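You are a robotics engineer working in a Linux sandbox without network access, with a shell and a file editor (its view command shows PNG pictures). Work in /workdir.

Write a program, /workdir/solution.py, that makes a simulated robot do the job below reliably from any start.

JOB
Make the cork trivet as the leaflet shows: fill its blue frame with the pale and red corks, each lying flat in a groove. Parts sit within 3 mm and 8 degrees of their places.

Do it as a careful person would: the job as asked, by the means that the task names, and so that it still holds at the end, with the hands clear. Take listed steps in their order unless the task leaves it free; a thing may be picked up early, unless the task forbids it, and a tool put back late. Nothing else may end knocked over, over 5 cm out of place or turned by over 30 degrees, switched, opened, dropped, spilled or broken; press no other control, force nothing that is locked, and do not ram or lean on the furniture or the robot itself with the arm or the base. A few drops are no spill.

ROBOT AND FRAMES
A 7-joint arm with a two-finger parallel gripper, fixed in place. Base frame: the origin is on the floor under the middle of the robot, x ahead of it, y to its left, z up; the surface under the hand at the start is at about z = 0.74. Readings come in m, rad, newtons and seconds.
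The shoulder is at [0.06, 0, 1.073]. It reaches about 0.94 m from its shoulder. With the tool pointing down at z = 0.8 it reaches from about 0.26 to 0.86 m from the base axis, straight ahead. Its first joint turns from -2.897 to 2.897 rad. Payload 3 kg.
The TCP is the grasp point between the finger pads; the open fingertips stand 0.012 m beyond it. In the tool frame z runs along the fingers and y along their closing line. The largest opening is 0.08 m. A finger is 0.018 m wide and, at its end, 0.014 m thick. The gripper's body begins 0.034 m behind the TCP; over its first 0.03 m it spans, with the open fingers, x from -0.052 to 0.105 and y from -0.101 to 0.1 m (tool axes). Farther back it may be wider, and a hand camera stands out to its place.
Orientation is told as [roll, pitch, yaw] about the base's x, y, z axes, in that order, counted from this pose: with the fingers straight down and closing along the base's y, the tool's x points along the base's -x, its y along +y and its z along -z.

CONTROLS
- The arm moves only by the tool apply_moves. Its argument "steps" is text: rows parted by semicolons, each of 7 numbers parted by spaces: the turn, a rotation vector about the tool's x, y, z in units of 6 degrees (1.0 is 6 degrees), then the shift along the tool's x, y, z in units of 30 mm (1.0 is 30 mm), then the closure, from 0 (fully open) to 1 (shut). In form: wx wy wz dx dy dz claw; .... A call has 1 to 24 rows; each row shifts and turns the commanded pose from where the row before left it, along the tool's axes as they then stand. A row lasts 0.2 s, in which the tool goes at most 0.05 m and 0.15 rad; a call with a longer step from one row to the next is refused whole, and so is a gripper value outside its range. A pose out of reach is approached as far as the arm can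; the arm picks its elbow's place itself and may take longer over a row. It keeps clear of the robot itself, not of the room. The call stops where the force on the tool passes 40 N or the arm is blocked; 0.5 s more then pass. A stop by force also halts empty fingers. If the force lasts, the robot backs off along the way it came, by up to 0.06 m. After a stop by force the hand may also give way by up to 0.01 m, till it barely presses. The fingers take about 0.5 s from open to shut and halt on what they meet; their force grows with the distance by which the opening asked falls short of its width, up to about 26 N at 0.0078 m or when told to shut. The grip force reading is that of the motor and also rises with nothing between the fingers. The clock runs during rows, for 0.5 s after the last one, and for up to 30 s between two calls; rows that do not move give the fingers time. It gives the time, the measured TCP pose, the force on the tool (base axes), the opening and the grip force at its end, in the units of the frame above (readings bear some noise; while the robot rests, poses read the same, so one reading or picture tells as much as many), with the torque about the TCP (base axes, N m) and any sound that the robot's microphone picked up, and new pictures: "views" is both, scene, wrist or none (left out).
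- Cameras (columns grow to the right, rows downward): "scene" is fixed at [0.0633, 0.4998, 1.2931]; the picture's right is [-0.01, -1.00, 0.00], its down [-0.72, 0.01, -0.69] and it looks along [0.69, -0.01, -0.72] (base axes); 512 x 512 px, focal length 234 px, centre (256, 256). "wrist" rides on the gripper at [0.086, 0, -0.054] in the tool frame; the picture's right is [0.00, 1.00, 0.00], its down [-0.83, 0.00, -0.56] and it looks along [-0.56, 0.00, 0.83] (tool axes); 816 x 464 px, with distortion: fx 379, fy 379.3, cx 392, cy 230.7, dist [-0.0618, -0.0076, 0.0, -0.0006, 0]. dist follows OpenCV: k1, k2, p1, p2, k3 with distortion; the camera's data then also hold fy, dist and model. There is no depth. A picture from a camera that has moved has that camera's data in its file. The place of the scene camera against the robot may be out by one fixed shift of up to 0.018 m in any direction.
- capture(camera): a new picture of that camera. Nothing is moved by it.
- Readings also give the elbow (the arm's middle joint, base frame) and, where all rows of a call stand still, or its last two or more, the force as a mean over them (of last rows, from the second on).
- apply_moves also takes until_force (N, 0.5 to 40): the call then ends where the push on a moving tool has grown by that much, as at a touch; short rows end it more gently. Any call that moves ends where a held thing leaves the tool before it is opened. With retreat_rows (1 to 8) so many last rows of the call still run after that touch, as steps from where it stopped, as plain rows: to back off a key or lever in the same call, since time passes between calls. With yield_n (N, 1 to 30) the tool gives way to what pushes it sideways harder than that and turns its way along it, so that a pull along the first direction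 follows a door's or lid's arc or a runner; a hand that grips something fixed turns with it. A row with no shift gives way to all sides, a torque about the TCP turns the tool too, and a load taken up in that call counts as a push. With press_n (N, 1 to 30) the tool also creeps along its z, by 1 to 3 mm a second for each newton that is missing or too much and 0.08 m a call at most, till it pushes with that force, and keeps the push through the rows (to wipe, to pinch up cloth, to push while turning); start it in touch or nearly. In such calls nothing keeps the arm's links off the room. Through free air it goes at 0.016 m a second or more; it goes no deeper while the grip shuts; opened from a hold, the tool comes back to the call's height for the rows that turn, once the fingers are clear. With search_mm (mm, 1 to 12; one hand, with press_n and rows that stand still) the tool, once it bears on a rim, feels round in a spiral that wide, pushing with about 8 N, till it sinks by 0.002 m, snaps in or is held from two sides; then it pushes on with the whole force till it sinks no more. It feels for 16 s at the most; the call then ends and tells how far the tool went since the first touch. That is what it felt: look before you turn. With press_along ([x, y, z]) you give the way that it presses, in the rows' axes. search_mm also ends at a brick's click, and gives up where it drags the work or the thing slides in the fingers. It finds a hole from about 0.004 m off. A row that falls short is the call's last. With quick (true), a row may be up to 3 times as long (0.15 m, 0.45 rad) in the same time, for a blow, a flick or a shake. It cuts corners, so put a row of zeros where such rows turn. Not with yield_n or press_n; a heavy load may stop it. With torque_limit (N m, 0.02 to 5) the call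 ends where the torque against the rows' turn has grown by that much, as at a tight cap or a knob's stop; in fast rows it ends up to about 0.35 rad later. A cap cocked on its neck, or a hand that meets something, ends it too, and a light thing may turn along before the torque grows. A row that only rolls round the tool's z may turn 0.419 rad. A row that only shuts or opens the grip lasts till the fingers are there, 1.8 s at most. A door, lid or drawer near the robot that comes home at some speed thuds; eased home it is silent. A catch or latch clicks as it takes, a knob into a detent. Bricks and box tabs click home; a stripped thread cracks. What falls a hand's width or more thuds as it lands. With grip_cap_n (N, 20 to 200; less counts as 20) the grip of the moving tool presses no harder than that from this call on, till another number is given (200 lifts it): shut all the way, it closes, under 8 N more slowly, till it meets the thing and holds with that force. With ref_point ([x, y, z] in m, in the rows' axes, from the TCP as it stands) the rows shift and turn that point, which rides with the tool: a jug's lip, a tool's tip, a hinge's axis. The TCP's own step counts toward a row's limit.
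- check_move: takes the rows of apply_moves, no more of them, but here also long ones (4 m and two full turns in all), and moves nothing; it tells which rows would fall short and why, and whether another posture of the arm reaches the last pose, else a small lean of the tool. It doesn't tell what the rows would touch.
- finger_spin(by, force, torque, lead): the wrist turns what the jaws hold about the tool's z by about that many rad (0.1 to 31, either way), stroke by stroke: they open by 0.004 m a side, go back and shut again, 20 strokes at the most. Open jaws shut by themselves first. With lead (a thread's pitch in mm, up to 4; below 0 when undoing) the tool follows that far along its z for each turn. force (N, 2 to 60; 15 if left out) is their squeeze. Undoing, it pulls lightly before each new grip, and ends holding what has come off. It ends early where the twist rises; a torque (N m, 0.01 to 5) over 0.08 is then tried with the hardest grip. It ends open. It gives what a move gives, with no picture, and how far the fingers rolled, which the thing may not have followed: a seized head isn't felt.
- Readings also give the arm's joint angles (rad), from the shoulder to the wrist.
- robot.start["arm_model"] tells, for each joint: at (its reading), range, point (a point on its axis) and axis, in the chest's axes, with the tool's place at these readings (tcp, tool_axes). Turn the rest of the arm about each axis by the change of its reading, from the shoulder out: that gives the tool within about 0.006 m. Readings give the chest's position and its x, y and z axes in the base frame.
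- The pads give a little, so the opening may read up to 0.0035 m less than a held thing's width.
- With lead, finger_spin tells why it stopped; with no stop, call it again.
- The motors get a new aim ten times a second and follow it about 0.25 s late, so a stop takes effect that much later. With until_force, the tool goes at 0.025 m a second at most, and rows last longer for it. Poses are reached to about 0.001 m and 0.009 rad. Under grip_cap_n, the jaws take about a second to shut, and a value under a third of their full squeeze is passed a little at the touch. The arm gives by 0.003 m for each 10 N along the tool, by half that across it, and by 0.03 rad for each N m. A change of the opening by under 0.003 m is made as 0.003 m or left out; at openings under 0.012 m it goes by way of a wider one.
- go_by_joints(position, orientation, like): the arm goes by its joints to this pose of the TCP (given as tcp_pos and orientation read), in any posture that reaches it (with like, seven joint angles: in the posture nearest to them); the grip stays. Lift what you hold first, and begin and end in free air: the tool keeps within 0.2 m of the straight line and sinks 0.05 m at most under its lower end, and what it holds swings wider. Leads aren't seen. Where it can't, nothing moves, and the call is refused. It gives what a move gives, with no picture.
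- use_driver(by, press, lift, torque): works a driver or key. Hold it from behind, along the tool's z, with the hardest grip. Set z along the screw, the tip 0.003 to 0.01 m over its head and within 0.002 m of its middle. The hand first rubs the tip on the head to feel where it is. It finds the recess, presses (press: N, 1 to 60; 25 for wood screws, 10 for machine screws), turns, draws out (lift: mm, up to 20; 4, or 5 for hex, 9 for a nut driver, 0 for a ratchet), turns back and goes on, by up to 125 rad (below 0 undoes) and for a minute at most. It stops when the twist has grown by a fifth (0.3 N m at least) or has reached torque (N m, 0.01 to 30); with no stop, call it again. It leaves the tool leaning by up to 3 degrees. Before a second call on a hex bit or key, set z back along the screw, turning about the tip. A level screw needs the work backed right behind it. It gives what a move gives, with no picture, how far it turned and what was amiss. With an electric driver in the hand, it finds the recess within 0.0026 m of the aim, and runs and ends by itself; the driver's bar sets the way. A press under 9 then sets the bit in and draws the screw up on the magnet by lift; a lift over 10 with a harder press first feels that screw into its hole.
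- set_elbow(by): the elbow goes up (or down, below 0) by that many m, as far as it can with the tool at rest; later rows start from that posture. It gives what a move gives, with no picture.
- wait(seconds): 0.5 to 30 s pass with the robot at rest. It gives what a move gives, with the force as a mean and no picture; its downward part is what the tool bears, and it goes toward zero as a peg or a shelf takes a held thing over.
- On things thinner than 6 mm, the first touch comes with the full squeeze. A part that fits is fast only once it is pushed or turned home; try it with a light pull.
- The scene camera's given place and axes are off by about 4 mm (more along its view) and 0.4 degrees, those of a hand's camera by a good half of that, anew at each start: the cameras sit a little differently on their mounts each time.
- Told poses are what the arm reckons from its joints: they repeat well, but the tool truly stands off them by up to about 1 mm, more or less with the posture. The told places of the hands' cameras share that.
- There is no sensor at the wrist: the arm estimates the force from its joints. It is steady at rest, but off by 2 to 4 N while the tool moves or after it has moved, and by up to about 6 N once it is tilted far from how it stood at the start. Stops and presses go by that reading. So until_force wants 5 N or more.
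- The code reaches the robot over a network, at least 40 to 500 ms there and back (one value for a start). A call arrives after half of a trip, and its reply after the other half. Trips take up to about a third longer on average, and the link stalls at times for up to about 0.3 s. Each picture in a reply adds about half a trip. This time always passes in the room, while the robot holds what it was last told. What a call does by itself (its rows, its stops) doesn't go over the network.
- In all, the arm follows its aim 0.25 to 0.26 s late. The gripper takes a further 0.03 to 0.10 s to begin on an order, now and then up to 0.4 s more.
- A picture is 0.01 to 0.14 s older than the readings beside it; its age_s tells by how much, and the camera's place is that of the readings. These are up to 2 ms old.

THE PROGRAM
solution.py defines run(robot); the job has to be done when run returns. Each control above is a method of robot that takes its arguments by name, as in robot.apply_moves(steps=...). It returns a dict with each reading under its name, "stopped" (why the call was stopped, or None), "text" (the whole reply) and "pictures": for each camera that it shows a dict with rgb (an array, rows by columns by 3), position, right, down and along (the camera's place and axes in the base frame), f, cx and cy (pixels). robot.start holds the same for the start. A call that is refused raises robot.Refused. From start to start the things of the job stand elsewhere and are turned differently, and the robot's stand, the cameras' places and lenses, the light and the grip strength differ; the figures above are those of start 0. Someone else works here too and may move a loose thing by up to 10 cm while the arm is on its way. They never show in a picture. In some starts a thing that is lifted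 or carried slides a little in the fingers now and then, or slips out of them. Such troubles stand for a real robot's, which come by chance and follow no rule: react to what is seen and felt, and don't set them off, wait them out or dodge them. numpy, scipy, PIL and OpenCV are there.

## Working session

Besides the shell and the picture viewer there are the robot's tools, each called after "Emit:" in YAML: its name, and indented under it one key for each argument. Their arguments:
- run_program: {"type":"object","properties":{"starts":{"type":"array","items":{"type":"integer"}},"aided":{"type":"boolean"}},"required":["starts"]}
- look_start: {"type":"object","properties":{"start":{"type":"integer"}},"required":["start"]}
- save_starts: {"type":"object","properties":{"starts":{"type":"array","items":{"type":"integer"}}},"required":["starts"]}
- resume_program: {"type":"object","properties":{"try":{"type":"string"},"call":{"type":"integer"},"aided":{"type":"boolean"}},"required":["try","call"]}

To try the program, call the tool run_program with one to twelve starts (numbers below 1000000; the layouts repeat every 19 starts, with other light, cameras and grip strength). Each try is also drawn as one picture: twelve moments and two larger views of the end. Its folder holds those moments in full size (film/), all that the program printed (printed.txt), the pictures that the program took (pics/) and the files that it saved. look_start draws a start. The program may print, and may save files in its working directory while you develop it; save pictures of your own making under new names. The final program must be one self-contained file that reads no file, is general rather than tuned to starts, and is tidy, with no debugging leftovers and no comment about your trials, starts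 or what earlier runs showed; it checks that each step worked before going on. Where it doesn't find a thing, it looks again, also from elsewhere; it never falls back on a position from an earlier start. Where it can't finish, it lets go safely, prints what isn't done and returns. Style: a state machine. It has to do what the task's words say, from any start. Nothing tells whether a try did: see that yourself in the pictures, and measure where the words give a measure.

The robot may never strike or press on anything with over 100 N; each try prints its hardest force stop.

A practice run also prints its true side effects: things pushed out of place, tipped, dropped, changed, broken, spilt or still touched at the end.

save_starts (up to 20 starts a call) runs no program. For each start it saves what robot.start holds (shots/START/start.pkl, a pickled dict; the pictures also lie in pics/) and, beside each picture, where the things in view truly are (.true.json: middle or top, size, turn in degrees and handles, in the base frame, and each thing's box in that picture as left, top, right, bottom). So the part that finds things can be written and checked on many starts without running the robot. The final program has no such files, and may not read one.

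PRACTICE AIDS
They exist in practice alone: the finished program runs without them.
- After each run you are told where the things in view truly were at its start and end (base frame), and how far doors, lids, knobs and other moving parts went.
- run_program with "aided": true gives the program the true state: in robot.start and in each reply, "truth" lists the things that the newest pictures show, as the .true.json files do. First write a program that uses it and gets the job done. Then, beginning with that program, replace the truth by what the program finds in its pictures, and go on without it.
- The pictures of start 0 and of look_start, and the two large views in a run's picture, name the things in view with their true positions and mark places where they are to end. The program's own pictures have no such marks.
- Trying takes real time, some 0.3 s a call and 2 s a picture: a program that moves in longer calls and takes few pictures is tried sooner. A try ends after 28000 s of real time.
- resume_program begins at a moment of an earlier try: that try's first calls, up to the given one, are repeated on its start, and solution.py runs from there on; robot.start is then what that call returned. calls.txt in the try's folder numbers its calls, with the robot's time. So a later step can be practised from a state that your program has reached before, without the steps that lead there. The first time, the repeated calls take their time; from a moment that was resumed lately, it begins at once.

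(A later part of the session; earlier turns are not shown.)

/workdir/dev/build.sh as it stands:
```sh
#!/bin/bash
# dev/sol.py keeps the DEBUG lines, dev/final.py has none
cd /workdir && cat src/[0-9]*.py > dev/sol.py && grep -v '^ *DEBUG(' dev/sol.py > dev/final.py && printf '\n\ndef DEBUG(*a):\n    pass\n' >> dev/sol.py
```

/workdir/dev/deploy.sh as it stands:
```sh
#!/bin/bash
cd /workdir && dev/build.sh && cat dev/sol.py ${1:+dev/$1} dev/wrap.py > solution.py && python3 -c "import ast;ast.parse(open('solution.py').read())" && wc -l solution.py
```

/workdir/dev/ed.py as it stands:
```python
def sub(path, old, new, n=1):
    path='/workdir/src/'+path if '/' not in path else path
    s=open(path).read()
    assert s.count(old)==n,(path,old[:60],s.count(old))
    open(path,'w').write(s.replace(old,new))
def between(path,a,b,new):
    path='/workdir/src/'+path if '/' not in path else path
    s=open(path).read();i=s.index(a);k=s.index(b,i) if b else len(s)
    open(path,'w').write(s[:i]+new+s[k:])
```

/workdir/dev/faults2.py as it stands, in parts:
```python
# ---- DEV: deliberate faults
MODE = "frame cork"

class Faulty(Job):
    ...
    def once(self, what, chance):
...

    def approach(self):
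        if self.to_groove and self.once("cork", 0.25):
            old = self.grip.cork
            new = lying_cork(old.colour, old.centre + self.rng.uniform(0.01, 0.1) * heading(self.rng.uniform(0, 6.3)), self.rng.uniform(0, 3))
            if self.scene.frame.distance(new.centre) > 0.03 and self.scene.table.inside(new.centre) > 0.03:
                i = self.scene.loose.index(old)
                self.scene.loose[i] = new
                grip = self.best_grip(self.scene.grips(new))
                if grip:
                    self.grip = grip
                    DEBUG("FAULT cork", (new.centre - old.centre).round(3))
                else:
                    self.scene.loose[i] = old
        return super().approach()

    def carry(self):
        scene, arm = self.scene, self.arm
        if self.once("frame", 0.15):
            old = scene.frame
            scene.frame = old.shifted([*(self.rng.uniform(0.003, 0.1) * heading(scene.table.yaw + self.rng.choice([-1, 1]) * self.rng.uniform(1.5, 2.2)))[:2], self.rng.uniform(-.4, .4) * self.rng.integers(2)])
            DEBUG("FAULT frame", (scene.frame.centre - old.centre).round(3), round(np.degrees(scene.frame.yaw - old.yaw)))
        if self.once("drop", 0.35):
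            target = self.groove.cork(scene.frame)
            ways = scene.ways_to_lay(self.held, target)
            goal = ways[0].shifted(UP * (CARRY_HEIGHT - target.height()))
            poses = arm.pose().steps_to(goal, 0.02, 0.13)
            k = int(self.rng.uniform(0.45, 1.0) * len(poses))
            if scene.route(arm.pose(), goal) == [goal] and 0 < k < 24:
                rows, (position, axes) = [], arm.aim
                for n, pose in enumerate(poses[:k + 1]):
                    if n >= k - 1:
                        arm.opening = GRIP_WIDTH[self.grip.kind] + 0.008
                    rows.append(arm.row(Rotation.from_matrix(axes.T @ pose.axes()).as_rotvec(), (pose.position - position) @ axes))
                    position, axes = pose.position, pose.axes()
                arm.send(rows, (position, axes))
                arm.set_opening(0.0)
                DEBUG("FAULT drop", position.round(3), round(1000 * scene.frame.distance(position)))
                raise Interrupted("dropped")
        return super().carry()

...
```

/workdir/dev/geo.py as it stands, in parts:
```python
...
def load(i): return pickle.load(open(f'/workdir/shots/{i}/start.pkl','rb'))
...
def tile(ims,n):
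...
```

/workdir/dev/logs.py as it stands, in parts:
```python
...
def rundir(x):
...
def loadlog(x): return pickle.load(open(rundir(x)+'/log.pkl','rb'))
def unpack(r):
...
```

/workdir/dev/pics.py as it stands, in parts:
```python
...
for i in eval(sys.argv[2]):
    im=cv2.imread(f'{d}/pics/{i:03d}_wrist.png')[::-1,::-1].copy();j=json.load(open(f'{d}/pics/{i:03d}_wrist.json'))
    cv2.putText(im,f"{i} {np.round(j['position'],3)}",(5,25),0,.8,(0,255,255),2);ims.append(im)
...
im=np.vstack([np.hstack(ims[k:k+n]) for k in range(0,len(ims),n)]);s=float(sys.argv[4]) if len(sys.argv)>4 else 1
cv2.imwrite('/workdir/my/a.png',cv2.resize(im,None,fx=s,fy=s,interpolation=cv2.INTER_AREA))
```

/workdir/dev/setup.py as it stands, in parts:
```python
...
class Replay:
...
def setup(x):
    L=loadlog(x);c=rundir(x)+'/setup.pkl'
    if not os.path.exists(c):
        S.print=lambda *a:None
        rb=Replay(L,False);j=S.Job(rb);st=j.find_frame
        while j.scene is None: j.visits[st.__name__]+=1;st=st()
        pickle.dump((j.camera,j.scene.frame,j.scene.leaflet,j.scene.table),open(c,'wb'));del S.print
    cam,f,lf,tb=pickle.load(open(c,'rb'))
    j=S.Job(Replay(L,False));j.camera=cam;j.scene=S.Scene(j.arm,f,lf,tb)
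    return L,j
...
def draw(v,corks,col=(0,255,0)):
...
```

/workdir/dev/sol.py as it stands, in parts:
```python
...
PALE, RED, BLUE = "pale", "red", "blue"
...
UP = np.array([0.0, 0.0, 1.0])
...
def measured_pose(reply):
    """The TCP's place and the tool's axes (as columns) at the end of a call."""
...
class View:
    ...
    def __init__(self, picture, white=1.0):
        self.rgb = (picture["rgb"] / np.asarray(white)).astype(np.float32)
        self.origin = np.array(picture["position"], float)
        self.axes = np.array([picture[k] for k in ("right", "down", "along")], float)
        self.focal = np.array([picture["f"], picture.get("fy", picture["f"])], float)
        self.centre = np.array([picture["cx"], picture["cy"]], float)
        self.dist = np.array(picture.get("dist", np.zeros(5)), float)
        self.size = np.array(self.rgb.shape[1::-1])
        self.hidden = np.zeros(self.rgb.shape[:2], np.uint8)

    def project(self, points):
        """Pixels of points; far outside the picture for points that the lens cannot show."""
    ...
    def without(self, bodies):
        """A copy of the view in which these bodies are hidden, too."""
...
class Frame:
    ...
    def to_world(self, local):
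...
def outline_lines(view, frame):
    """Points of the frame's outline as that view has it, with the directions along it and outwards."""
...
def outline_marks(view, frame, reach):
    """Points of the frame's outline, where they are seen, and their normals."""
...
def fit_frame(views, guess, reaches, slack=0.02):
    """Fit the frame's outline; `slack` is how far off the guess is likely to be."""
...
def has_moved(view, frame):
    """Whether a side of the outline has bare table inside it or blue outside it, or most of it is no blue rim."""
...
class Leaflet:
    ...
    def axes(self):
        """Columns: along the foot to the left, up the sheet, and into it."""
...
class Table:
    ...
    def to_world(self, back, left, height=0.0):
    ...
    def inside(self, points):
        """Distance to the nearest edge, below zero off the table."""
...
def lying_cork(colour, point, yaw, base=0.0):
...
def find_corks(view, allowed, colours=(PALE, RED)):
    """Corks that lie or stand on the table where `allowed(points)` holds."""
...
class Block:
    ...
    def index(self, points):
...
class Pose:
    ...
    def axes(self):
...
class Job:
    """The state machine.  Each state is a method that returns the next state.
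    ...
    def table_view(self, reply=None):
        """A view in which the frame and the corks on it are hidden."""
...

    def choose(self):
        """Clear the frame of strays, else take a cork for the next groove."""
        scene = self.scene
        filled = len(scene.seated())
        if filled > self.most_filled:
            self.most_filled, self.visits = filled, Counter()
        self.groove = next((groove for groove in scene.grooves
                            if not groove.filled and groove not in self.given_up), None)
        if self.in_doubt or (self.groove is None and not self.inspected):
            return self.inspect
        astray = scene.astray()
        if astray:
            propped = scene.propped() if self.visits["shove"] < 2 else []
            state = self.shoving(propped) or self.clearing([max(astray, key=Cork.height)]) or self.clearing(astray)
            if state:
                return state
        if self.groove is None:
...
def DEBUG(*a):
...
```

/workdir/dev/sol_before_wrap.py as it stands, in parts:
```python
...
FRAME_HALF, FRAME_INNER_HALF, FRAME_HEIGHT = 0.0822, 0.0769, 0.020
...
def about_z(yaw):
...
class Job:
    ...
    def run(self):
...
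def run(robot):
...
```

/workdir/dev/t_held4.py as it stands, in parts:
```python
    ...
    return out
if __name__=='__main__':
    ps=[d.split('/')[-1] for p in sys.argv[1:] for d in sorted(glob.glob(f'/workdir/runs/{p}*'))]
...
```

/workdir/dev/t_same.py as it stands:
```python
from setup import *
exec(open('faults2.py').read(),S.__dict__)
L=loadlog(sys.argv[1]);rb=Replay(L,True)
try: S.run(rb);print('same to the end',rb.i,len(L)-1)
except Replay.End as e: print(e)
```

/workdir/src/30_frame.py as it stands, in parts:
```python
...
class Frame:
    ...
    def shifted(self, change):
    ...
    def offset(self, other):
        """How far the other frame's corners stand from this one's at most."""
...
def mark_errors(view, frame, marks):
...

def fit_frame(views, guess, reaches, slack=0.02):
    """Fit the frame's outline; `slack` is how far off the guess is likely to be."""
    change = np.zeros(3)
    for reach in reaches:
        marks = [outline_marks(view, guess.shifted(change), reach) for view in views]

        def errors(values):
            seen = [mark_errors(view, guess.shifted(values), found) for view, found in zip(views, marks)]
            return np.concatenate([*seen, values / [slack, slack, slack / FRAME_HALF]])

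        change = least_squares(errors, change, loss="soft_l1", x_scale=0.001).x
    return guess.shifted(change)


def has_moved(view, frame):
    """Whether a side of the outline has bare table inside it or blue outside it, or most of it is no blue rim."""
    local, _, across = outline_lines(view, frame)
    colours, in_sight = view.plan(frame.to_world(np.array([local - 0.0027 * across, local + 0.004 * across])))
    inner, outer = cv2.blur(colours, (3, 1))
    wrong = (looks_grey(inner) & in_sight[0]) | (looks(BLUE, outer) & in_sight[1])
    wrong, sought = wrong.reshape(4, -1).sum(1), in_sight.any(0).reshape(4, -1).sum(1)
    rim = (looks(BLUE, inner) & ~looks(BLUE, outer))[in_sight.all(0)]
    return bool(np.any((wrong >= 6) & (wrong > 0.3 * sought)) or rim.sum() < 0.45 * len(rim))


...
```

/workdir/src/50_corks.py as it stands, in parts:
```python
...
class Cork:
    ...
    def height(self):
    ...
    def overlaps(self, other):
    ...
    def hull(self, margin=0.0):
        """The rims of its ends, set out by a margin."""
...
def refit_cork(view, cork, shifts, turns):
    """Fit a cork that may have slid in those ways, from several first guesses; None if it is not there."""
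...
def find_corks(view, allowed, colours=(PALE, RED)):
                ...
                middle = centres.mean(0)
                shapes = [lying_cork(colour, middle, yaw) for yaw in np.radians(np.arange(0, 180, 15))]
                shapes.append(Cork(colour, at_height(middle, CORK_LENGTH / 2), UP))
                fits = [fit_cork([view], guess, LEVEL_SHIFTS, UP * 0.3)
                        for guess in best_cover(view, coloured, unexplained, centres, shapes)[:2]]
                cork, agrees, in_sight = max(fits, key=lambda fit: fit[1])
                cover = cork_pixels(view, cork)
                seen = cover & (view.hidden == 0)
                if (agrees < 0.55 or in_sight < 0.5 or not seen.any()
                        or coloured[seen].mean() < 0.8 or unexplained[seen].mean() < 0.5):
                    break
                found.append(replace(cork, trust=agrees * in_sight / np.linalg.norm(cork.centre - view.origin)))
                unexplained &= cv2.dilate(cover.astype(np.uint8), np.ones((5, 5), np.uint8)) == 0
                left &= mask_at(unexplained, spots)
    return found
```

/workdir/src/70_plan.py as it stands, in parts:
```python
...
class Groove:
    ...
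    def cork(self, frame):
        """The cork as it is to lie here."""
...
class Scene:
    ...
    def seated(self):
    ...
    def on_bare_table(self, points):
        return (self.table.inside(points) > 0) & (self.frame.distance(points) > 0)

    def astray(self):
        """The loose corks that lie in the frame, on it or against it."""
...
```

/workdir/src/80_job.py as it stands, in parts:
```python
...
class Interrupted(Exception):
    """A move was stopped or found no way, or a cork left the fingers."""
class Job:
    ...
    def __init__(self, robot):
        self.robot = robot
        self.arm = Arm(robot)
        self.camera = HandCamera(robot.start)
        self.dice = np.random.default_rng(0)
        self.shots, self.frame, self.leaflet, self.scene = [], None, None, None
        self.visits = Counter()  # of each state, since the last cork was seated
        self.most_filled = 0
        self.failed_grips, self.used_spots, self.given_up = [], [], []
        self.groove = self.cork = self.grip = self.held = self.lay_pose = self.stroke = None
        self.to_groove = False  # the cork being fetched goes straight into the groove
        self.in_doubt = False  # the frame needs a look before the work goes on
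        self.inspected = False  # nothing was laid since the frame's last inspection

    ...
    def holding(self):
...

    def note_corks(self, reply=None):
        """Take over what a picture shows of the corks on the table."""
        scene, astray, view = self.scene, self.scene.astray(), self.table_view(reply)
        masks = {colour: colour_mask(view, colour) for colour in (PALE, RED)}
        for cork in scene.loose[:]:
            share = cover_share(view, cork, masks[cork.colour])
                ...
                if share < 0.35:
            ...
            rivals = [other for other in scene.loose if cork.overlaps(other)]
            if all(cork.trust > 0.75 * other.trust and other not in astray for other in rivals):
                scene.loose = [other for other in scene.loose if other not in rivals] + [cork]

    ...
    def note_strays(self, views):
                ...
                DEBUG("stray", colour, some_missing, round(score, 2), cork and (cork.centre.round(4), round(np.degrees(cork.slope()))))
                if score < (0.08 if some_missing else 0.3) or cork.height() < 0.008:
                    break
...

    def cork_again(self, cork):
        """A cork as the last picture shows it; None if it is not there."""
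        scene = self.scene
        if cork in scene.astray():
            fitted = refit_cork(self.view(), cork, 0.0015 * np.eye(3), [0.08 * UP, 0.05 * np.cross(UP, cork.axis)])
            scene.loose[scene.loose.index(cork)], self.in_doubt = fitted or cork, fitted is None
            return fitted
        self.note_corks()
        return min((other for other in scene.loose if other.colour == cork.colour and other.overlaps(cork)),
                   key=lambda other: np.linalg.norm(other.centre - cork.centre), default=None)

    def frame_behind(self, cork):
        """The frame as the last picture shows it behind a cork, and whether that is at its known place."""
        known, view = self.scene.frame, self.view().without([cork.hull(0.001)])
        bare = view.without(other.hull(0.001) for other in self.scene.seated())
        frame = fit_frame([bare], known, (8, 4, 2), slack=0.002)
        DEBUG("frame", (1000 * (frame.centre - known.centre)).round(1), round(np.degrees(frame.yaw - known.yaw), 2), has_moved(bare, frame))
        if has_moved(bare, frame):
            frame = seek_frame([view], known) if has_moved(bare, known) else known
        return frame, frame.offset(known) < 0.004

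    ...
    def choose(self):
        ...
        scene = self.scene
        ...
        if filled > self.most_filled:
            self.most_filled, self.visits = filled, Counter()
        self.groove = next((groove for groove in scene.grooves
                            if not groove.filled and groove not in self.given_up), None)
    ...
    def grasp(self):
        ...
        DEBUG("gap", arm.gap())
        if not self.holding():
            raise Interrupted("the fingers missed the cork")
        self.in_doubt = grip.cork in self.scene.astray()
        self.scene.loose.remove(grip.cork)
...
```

```bash
cd /workdir; cat /tmp/tables.txt; dev/odd.sh 021 | cut -c1-150
```

```text
012_start25        depth 0.400 length 0.996 ends from leaflet -0.455 0.541 from frame -0.484 0.512 front -0.148 wall-leaflet 0.128 yaw 45.1 44.6
012_start29        depth 0.400 length 1.004 ends from leaflet -0.497 0.507 from frame -0.500 0.504 front -0.148 wall-leaflet 0.124 yaw 44.9 45.4
012_start31        depth 0.396 length 1.000 ends from leaflet -0.436 0.564 from frame -0.492 0.508 front -0.132 wall-leaflet 0.137 yaw 44.9 45.9
013_start11        depth 0.396 length 1.004 ends from leaflet -0.498 0.506 from frame -0.480 0.524 front -0.156 wall-leaflet 0.135 yaw 45.2 45.2
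013_start13        depth 0.400 length 1.000 ends from leaflet -0.557 0.443 from frame -0.504 0.496 front -0.120 wall-leaflet 0.118 yaw 45.1 45.6
013_start14        depth 0.404 length 1.008 ends from leaflet -0.407 0.601 from frame -0.488 0.520 front -0.128 wall-leaflet 0.148 yaw 44.8 46.3
013_start15        depth 0.400 length 1.000 ends from leaflet -0.488 0.512 from frame -0.492 0.508 front -0.144 wall-leaflet 0.128 yaw 45.1 44.1
013_start16        depth 0.404 length 1.048 ends from leaflet -0.498 0.550 from frame -0.484 0.564 front -0.140 wall-leaflet 0.130 yaw 45.1 44.1
013_start17        depth 0.400 length 1.024 ends from leaflet -0.521 0.503 from frame -0.512 0.512 front -0.148 wall-leaflet 0.131 yaw 44.8 43.3
013_start18        depth 0.400 length 1.040 ends from leaflet -0.505 0.535 from frame -0.512 0.528 front -0.156 wall-leaflet 0.120 yaw 45.2 44.7
014_start1007      depth 0.404 length 1.000 ends from leaflet -0.487 0.513 from frame -0.484 0.516 front -0.136 wall-leaflet 0.135 yaw 45.3 48.3
014_start10427     depth 0.400 length 1.004 ends from leaflet -0.487 0.517 from frame -0.492 0.512 front -0.144 wall-leaflet 0.128 yaw 45.0 44.5
014_start1103      depth 0.392 length 0.996 ends from leaflet -0.553 0.443 from frame -0.484 0.512 front -0.168 wall-leaflet 0.116 yaw 45.4 44.9
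014_start11532     depth 0.400 length 1.028 ends from leaflet -0.499 0.529 from frame -0.508 0.520 front -0.156 wall-leaflet 0.121 yaw 45.3 44.8
014_start2210      depth 0.396 length 1.000 ends from leaflet -0.456 0.544 from frame -0.484 0.516 front -0.148 wall-leaflet 0.122 yaw 44.9 44.9
014_start3305      depth 0.396 length 1.008 ends from leaflet -0.506 0.502 from frame -0.512 0.496 front -0.156 wall-leaflet 0.118 yaw 45.2 45.2
014_start4417      depth 0.400 length 1.036 ends from leaflet -0.473 0.563 from frame -0.496 0.540 front -0.132 wall-leaflet 0.123 yaw 45.2 46.2
014_start5521      depth 0.400 length 1.028 ends from leaflet -0.498 0.530 from frame -0.480 0.548 front -0.156 wall-leaflet 0.142 yaw 44.6 44.6
014_start6604      depth 0.396 length 0.992 ends from leaflet -0.494 0.498 from frame -0.476 0.516 front -0.156 wall-leaflet 0.136 yaw 45.0 45.0
014_start7719      depth 0.400 length 1.004 ends from leaflet -0.485 0.519 from frame -0.484 0.520 front -0.144 wall-leaflet 0.125 yaw 45.1 46.6
014_start8802      depth 0.400 length 1.000 ends from leaflet -0.485 0.515 from frame -0.484 0.516 front -0.144 wall-leaflet 0.125 yaw 45.4 46.9
014_start9913      depth 0.396 length 1.016 ends from leaflet -0.407 0.609 from frame -0.488 0.528 front -0.124 wall-leaflet 0.144 yaw 45.2 46.7
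015_start19        depth 0.400 length 1.004 ends from leaflet -0.492 0.512 from frame -0.488 0.516 front -0.136 wall-leaflet 0.132 yaw 45.0 47.5
015_start21        depth 0.400 length 1.008 ends from leaflet -0.396 0.612 from frame -0.516 0.492 front -0.116 wall-leaflet 0.147 yaw 45.0 46.5
015_start26        depth 0.400 length 0.996 ends from leaflet -0.499 0.497 from frame -0.492 0.504 front -0.132 wall-leaflet 0.132 yaw 45.3 45.8
015_start30        depth 0.400 length 1.000 ends from leaflet -0.492 0.508 from frame -0.476 0.524 front -0.156 wall-leaflet 0.140 yaw 45.2 45.2
016_start23        depth 0.400 length 1.008 ends from leaflet -0.486 0.522 from frame -0.512 0.496 front -0.152 wall-leaflet 0.135 yaw 44.9 42.9
016_start27        depth 0.400 length 1.004 ends from leaflet -0.526 0.478 from frame -0.508 0.496 front -0.156 wall-leaflet 0.124 yaw 45.0 45.0
017_start20        depth 0.396 length 0.992 ends from leaflet -0.553 0.439 from frame -0.484 0.508 front -0.168 wall-leaflet 0.120 yaw 45.1 44.6
017_start22        depth 0.400 length 0.996 ends from leaflet -0.526 0.470 from frame -0.500 0.496 front -0.136 wall-leaflet 0.126 yaw 45.1 46.6
017_start24        depth 0.396 length 1.004 ends from leaflet -0.483 0.521 from frame -0.480 0.524 front -0.144 wall-leaflet 0.122 yaw 45.1 47.1
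017_start28        depth 0.400 length 1.004 ends from leaflet -0.470 0.534 from frame -0.492 0.512 front -0.132 wall-leaflet 0.123 yaw 44.7 46.2
017_start32        depth 0.400 length 1.020 ends from leaflet -0.557 0.463 from frame -0.504 0.516 front -0.120 wall-leaflet 0.119 yaw 45.1 45.6
017_start33        depth 0.396 length 1.004 ends from leaflet -0.407 0.597 from frame -0.488 0.516 front -0.124 wall-leaflet 0.144 yaw 45.0 46.5
019_start21        depth 0.400 length 1.008 ends from leaflet -0.396 0.612 from frame -0.516 0.492 front -0.116 wall-leaflet 0.146 yaw 44.9 46.4
019_start23        depth 0.400 length 1.008 ends from leaflet -0.484 0.524 from frame -0.512 0.496 front -0.152 wall-leaflet 0.134 yaw 45.1 43.1
019_start25        depth 0.400 length 1.000 ends from leaflet -0.456 0.544 from frame -0.484 0.516 front -0.148 wall-leaflet 0.128 yaw 44.9 44.9
019_start26        depth 0.400 length 0.996 ends from leaflet -0.499 0.497 from frame -0.492 0.504 front -0.132 wall-leaflet 0.131 yaw 44.9 45.4
019_start27        depth 0.400 length 1.004 ends from leaflet -0.526 0.478 from frame -0.508 0.496 front -0.156 wall-leaflet 0.124 yaw 45.0 45.0
019_start29        depth 0.396 length 1.004 ends from leaflet -0.495 0.509 from frame -0.500 0.504 front -0.144 wall-leaflet 0.123 yaw 45.1 45.6
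== 021_start95010
[50] state put_aside
[54] state inspect
[57] inspect 3 [7.7 3.6 0. ] 0.23
[90] aim (array([ 0.3, -0. , -2.1]), (0.1))
[153] aim (array([ 2.7,  0.8, -1.7]), (0.0))
[154] lay 6 TOUCH 0.8 [-0.9  0.1  5.4]
[161] state put_aside
[165] state roll
[167] roll [0.8934 0.2781 0.751 ] [195.  -7. -40.] 2.3
[198] state inspect
[201] inspect 3 [-0.2 -0.1  0. ] -0.01
[202] All corks lie in their grooves.
```

```bash
cd /workdir/dev; cat > t_ghost.py <<'EOF'
from setup import *
import json
from scipy.spatial.transform import Rotation
L,j=setup('021_start95010');sc=j.scene;d=rundir('020_start95010')
def reply(i,gap=0.08):
    p=json.load(open(f'{d}/pics/{i:03d}_wrist.json'));p['rgb']=cv2.imread(f'{d}/pics/{i:03d}_wrist.png')[...,::-1].copy()
    ca=np.array([p[k] for k in('right','down','along')]);axes=Rotation.from_matrix(ca.T@j.camera.axes).as_matrix()
    tcp=np.array(p['position'])-axes@j.camera.offset
    return dict(pictures={'wrist':p},tcp_pos=tcp,orientation=Rotation.from_matrix(axes@S.FINGERS_DOWN).as_euler('xyz'),finger_gap=gap)
if __name__=='__main__':
  ims=[]
  for f in sorted(glob.glob(d+'/pics/*_wrist.png')):
    i=int(os.path.basename(f)[:3])
    if i==0 or i>260: continue
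    r=reply(i);v=j.table_view(r)
    cs=[c for c in S.find_corks(v,sc.on_bare_table) if sc.table.inside(c.centre)<0.03]
    for c in cs: print(i,c.colour,c.centre.round(4),c.axis.round(2),round(c.trust,1),'inside',round(1000*sc.table.inside(c.centre),1))
    if cs: ims.append(draw(v,cs))
    if i in(223,234): print(i,'tcp',r['tcp_pos'].round(4),sc.table.inside(r['tcp_pos']))
  if ims: cv2.imwrite('/workdir/my/a.png',tile(ims[:6],2))
EOF
python3 t_ghost.py
```

```text
223 tcp [0.1265 0.5532 0.8156] -0.010833837927037487
234 tcp [0.119  0.5454 0.8135] -0.021681079688536997
```

View /workdir/my/a.png

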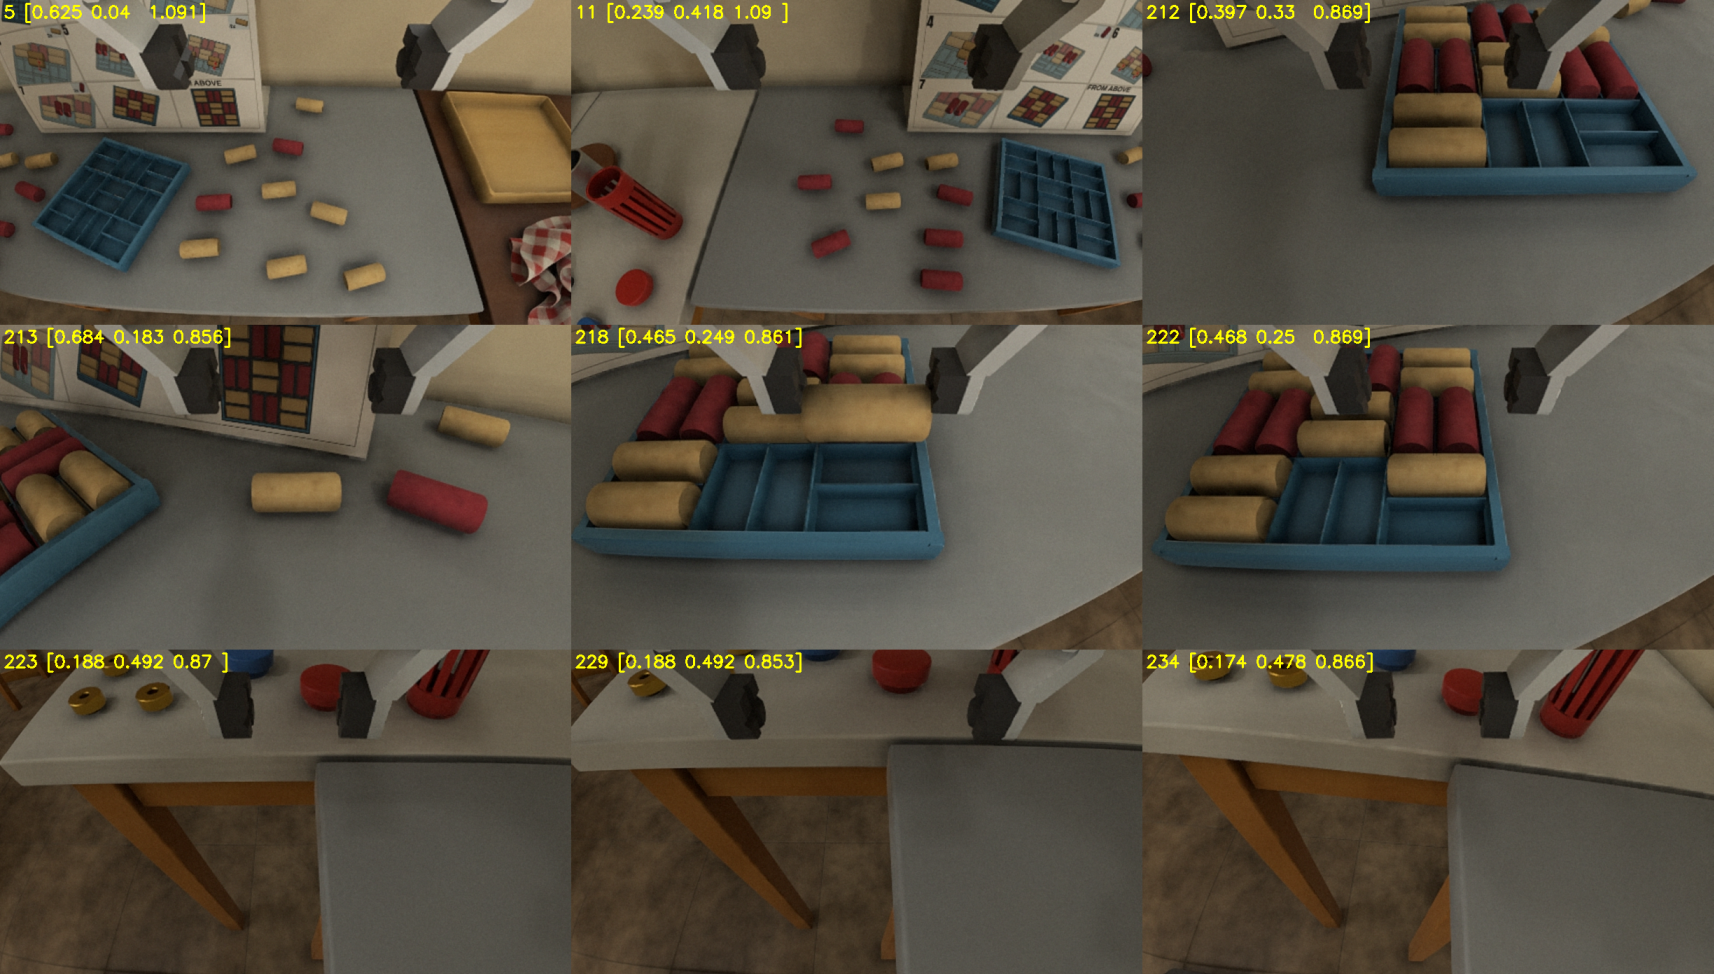

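```bash
cd /workdir/dev; cat > t_ghost2.py <<'EOF'
from t_ghost import *
import t_ghost
class Rb:
    start=unpack(L[0][2]);Refused=Exception
k=S.Job(Rb());seq=iter([2,3,5,6,8,9,11]);k.shot_from=lambda p:reply(next(seq));k.arm.move=lambda *a,**kw:True
st=k.find_frame
while k.scene is None: k.visits[st.__name__]+=1;st=st()
sc=k.scene;print(sc.table,j.scene.table)
ims=[]
for f in sorted(glob.glob(d+'/pics/*_wrist.png')):
    i=int(os.path.basename(f)[:3])
    if i==0 or i>260: continue
    r=reply(i);v=k.table_view(r)
    cs=[c for c in S.find_corks(v,sc.on_bare_table) if sc.table.inside(c.centre)<0.03]
    for c in cs: print(i,c.colour,c.centre.round(4),c.axis.round(2),round(c.trust,1),'inside',round(1000*sc.table.inside(c.centre),1))
    if cs: ims.append(draw(v,cs))
if ims: cv2.imwrite('/workdir/my/b.png',tile(ims[:6],2))
pickle.dump((k.camera,sc.frame,sc.leaflet,sc.table),open(d+'/setup.pkl','wb'))
EOF
rm -f ../my/b.png; python3 t_ghost2.py; ls ../my/b.png
```

```text
Table(origin=array([0.55344453, 0.35119583, 0.74      ]), yaw=np.float64(0.7878777831541305), low=array([-0.148, -0.5  ]), high=array([0.252, 0.504])) Table(origin=array([0.55423996, 0.35144387, 0.74      ]), yaw=np.float64(0.7874899674341332), low=array([-0.148, -0.5  ]), high=array([0.252, 0.496]))
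11 pale [0.1272 0.5536 0.751 ] [-0.7   0.71  0.  ] 1.0 inside -9.2
../my/b.png
```

View /workdir/my/b.png

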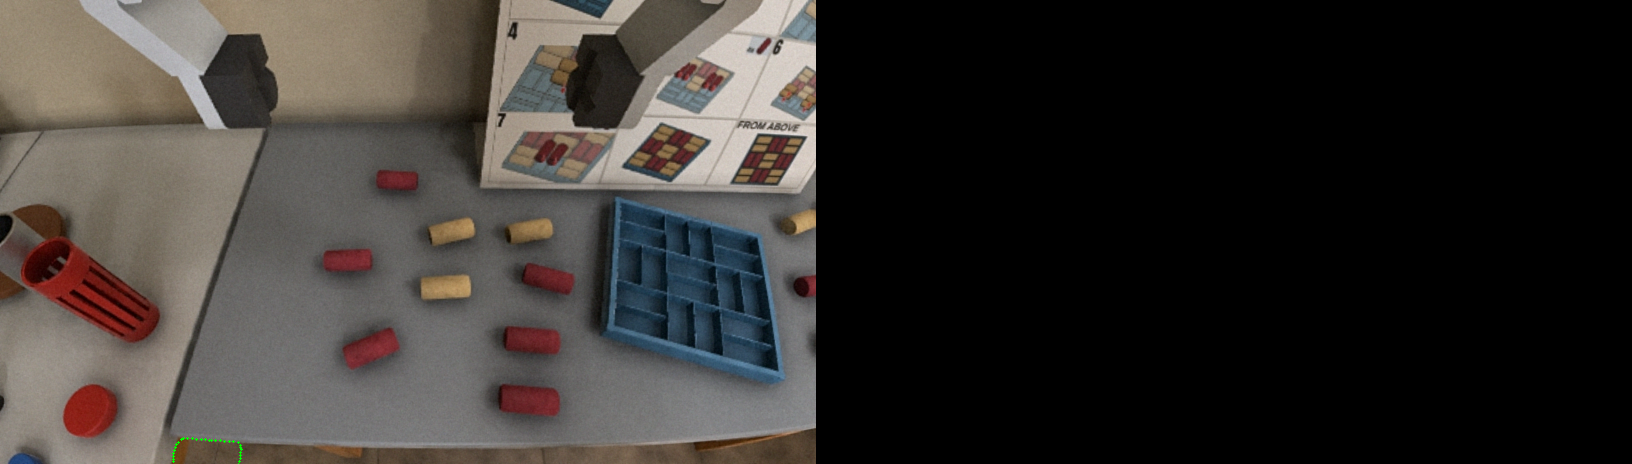

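```bash
cd /workdir; cat > /tmp/e6.py <<'EOF'
import sys; sys.path.insert(0,'dev')
from ed import *
sub('50_corks.py','''                if (agrees < 0.55 or in_sight < 0.5 or not seen.any()
''','''                if (agrees < 0.55 or in_sight < 0.5 or not allowed(cork.centre) or not seen.any()
''')
sub('70_plan.py','(self.table.inside(points) > 0) &','(self.table.inside(points) > 0.002) &')
sub('80_job.py','''        self.failed_grips, self.used_spots, self.given_up = [], [], []
''','''        self.failed_grips, self.used_spots, self.given_up = [], [], []
        self.false_places = []  # where a cork was sought in vain, since the last cork was seated
''')
sub('80_job.py','''    def note_corks(self, reply=None):''','''    def letdowns(self, cork):
        """How often a cork was sought in vain where this one seems to lie."""
        return sum(np.linalg.norm(cork.centre - place) < 0.015 for place in self.false_places)

    def forget(self, cork):
        """Drop a cork that is not where it seemed to be."""
        self.false_places.append(cork.centre)
        self.scene.loose = [other for other in self.scene.loose if other is not cork]

    def note_corks(self, reply=None):''')
sub('80_job.py','''            if all(cork.trust > 0.75 * other.trust and other not in astray for other in rivals):
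''','''            better = all(cork.trust > 0.75 * other.trust and other not in astray for other in rivals)
            if better and self.letdowns(cork) < 3:
''')
sub('80_job.py','''or cork.height() < 0.008:''','''or cork.height() < 0.008 or self.letdowns(cork) > 4:''')
between('80_job.py','    def cork_again','    def frame_behind','''    def cork_again(self, cork):
        """A cork as the last picture shows it; None if it is not there.

        A cork on the frame whose outline stays unclear is taken where the inspections keep finding it.
        """
        scene = self.scene
        if cork in scene.astray():
            seen = refit_cork(self.view(), cork, 0.0015 * np.eye(3), [0.08 * UP, 0.05 * np.cross(UP, cork.axis)])
            if seen is None and self.letdowns(cork) >= 2:
                seen = cork
            scene.loose[scene.loose.index(cork)], self.in_doubt = seen or cork, seen is None
        else:
            self.note_corks()
            seen = min((other for other in scene.loose if other.colour == cork.colour and other.overlaps(cork)),
                       key=lambda other: np.linalg.norm(other.centre - cork.centre), default=None)
        if seen is None:
            self.forget(cork)
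        return seen

''')
sub('80_job.py','''            self.most_filled, self.visits = filled, Counter()
''','''            self.most_filled, self.visits, self.false_places = filled, Counter(), []
''')
sub('80_job.py','''        if not self.holding():
            raise Interrupted("the fingers missed the cork")''','''        if not self.holding():
            self.forget(grip.cork)
            raise Interrupted("the fingers missed the cork")''')
EOF
python3 /tmp/e6.py; dev/build.sh; python3 dev/lint.py; cd dev; sed -n '/^\[50\]/p' ../runs/021_start95010/trace.txt; cat > t_alarm.py <<'EOF'
from setup import *
L,j=setup(sys.argv[1]);sc=j.scene;i=int(sys.argv[2]);n=int(sys.argv[3])
for g in sc.grooves[:n]: g.filled=True
r=unpack(L[i][2]);j.arm.reply=r;tcp,axes=S.measured_pose(r)
held=S.Cork('pale',tcp+axes[:,2]*0.017,axes[:,1])
view=j.view().without([held.hull(0.001)]);bare=view.without(o.hull(0.001) for o in sc.seated())
im=(view.rgb*1.3).clip(0,255).astype('uint8')[...,::-1].copy();im[bare.hidden>0]//=2
f=S.fit_frame([bare],sc.frame,(8,4,2),slack=0.002);print((f.centre-sc.frame.centre)*1000,S.has_moved(bare,f),S.has_moved(bare,sc.frame))
for fr,col in((sc.frame,(0,255,0)),(f,(0,0,255))):
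    for p in bare.project(fr.to_world(list(S.outline_lines(bare,fr))[0])): cv2.circle(im,tuple(np.rint(p).astype(int).tolist()),1,col,-1)
for p in S.outline_marks(bare,sc.frame,8)[1]: cv2.circle(im,tuple(np.rint(p).astype(int).tolist()),2,(0,255,255),-1)
cv2.imwrite('/workdir/my/a.png',cv2.resize(im[::-1,::-1],None,fx=1.6,fy=1.6))
EOF
python3 t_alarm.py 021_start95010 50 4
```

```text
undefined set()
1902 lines; >120: 0 >132: 0 max 120
[]
[50] state aim
[50] aim (array([-0.7, -0.1, -1. ]), np.float64(0.3))
[50] frame [-7.8 -3.6  0. ] -0.19 False
[50] state put_aside
[-7.75433712 -3.55180488  0.        ] False False
```

View /workdir/my/a.png

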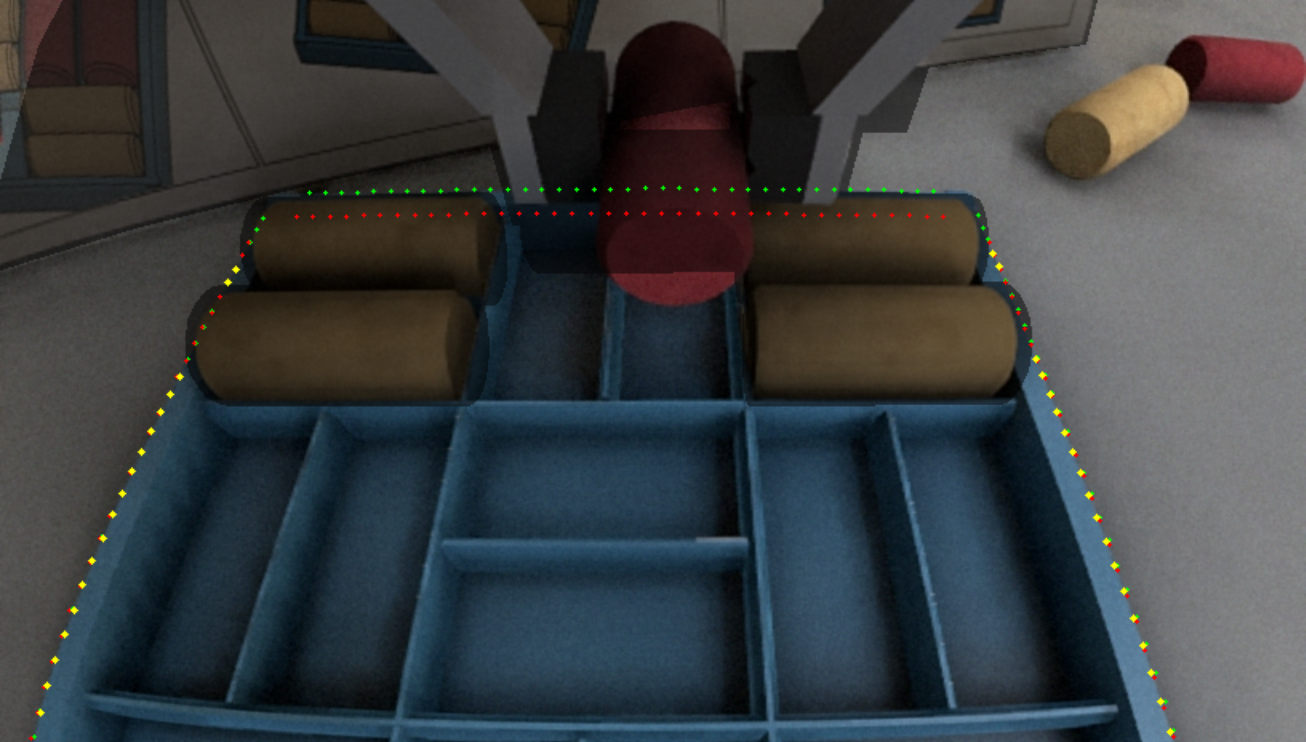

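```bash
cd /workdir; cat > /tmp/e7.py <<'EOF'
import sys; sys.path.insert(0,'dev')
from ed import *
between('30_frame.py','def fit_frame','def has_moved','''def fit_frame(views, guess, reaches, slack=0.02):
    """Fit the frame's outline, shifting it only across sides that show; `slack` is the guess's likely error."""
    frame, change = guess, np.zeros(3)
    for reach in reaches:
        marks = [outline_marks(view, frame, reach) for view in views]
        on_sides = abs(np.concatenate([found[0] for found in marks])[:, :2]) > FRAME_HALF - 0.001
        ways = about_z(guess.yaw) * [*(on_sides.sum(0) >= 5), 1]

        def errors(values):
            seen = [mark_errors(view, guess.shifted(ways @ values), found) for view, found in zip(views, marks)]
            return np.concatenate([*seen, values / [slack, slack, slack / FRAME_HALF]])

        change = least_squares(errors, change, loss="soft_l1", x_scale=0.001).x
        frame = guess.shifted(ways @ change)
    return frame


''')
EOF
python3 /tmp/e7.py; dev/build.sh; cd dev; cat > t_ff.py <<'EOF'
from setup import *
import re
src=open('sol_before_wrap.py').read();old=src[src.index('def fit_frame'):src.index('def has_moved')].replace('def fit_frame','def old_fit')
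exec(old,S.__dict__);new=S.fit_frame;rows=[]
def both(views,guess,reaches,slack=0.02):
    a=S.old_fit(views,guess,reaches,slack);b=new(views,guess,reaches,slack)
    rows.append((rb.i,slack,1000*a.offset(guess),1000*b.offset(guess),1000*a.offset(b)));return a
S.fit_frame=both
if '019' in sys.argv[1]: exec(open('faults2.py').read(),S.__dict__)
L=loadlog(sys.argv[1]);rb=Replay(L,True)
try: S.run(rb);print('same to the end',rb.i,len(L)-1)
except Replay.End as e: print(e)
R=np.array(rows);print(sys.argv[1],len(R),'mean old/new',R[R[:,1]<.01][:,2:4].clip(0,5).mean(0).round(2));print(R[R[:,4]>0.4].round(1).tolist())
EOF
export OMP_NUM_THREADS=1; (for r in 021_start95010 019_start21 019_start27; do python3 t_ff.py $r; done > /tmp/a1 2>&1 & for r in 019_start29 019_start23 019_start26; do python3 t_ff.py $r; done > /tmp/a2 2>&1; wait); cat /tmp/a1 /tmp/a2
```

```text
All corks lie in their grooves.
same to the end 202 202
021_start95010 40 mean old/new [0.7  0.53]
[[50.0, 0.0, 8.9, 0.3, 8.9], [72.0, 0.0, 0.6, 0.3, 0.5], [81.0, 0.0, 0.9, 0.2, 0.8], [195.0, 0.0, 1.0, 0.6, 0.8]]
All corks lie in their grooves.
same to the end 244 244
019_start21 50 mean old/new [1.25 1.08]
[[58.0, 0.0, 13.6, 12.7, 1.9], [74.0, 0.0, 1.1, 0.7, 0.9], [77.0, 0.0, 1.7, 0.8, 1.4], [101.0, 0.0, 0.9, 1.2, 0.5], [103.0, 0.0, 12.6, 0.2, 12.7], [106.0, 0.0, 0.6, 0.4, 0.4], [112.0, 0.0, 1.3, 0.7, 0.6], [148.0, 0.0, 12.6, 15.0, 10.9]]
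All corks lie in their grooves.
same to the end 211 211
019_start27 46 mean old/new [0.83 0.8 ]
[[41.0, 0.0, 2.3, 7.5, 8.7], [41.0, 0.0, 17.7, 10.6, 9.8], [57.0, 0.0, 0.4, 0.1, 0.4], [66.0, 0.0, 18.7, 2.2, 18.6], [82.0, 0.0, 0.9, 0.3, 0.8], [92.0, 0.0, 1.1, 0.1, 1.0], [101.0, 0.0, 1.2, 0.1, 1.2], [104.0, 0.0, 0.8, 0.2, 0.7], [119.0, 0.0, 0.6, 0.4, 0.4]]
All corks lie in their grooves.
same to the end 261 261
019_start29 50 mean old/new [1.08 0.97]
[[41.0, 0.0, 0.5, 0.3, 0.4], [62.0, 0.0, 8.1, 0.7, 7.9], [75.0, 0.0, 1.4, 0.6, 1.1], [84.0, 0.0, 1.5, 4.2, 5.0], [84.0, 0.0, 15.1, 9.1, 8.4], [223.0, 0.0, 33.9, 3.8, 30.2], [254.0, 0.0, 0.7, 0.6, 0.5], [257.0, 0.0, 0.9, 0.6, 0.5]]
All corks lie in their grooves.
same to the end 240 240
019_start23 50 mean old/new [1.08 0.88]
[[50.0, 0.0, 5.6, 0.4, 5.4], [72.0, 0.0, 0.7, 0.2, 0.5], [105.0, 0.0, 33.6, 3.6, 37.2], [147.0, 0.0, 2.1, 0.9, 3.0], [147.0, 0.0, 9.3, 3.9, 7.8], [189.0, 0.0, 1.6, 1.5, 0.5]]
All corks lie in their grooves.
same to the end 198 198
019_start26 41 mean old/new [0.78 0.64]
[[42.0, 0.0, 0.8, 0.1, 0.8], [52.0, 0.0, 1.8, 0.3, 1.6], [62.0, 0.0, 1.2, 0.3, 1.4], [74.0, 0.0, 0.9, 0.1, 0.9], [118.0, 0.0, 1.0, 0.4, 0.6], [173.0, 0.0, 0.8, 0.2, 0.7]]
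```

```bash
cd /workdir; python3 - <<'EOF'
s=open('dev/faults2.py').read()
s=s.replace('MODE = "frame cork"','MODE = "drop ghost"').replace('self.once("drop", 0.35)','self.once("drop", 0.25)')
if 'def choose' not in s:
    s=s.replace('''    def approach(self):''','''    def choose(self):
        scene = self.scene
        if "ghost" in MODE and len(scene.seated()) == 1 and "ghost" not in self.done:
            self.done.add("ghost")
            scene.loose.append(lying_cork(PALE, scene.table.to_world(scene.table.low[0] - 0.012, 0.0), scene.table.yaw + np.pi / 2))
            DEBUG("FAULT ghost")
        return super().choose()

    def approach(self):''')
open('dev/faults2.py','w').write(s)
EOF
dev/deploy.sh faults2.py; cd dev; python3 t_ghost2.py
```

```text
2052 solution.py
Table(origin=array([0.55344453, 0.35119583, 0.74      ]), yaw=np.float64(0.7878777633243964), low=array([-0.148, -0.5  ]), high=array([0.252, 0.504])) Table(origin=array([0.55423996, 0.35144387, 0.74      ]), yaw=np.float64(0.7874899674341332), low=array([-0.148, -0.5  ]), high=array([0.252, 0.496]))
```

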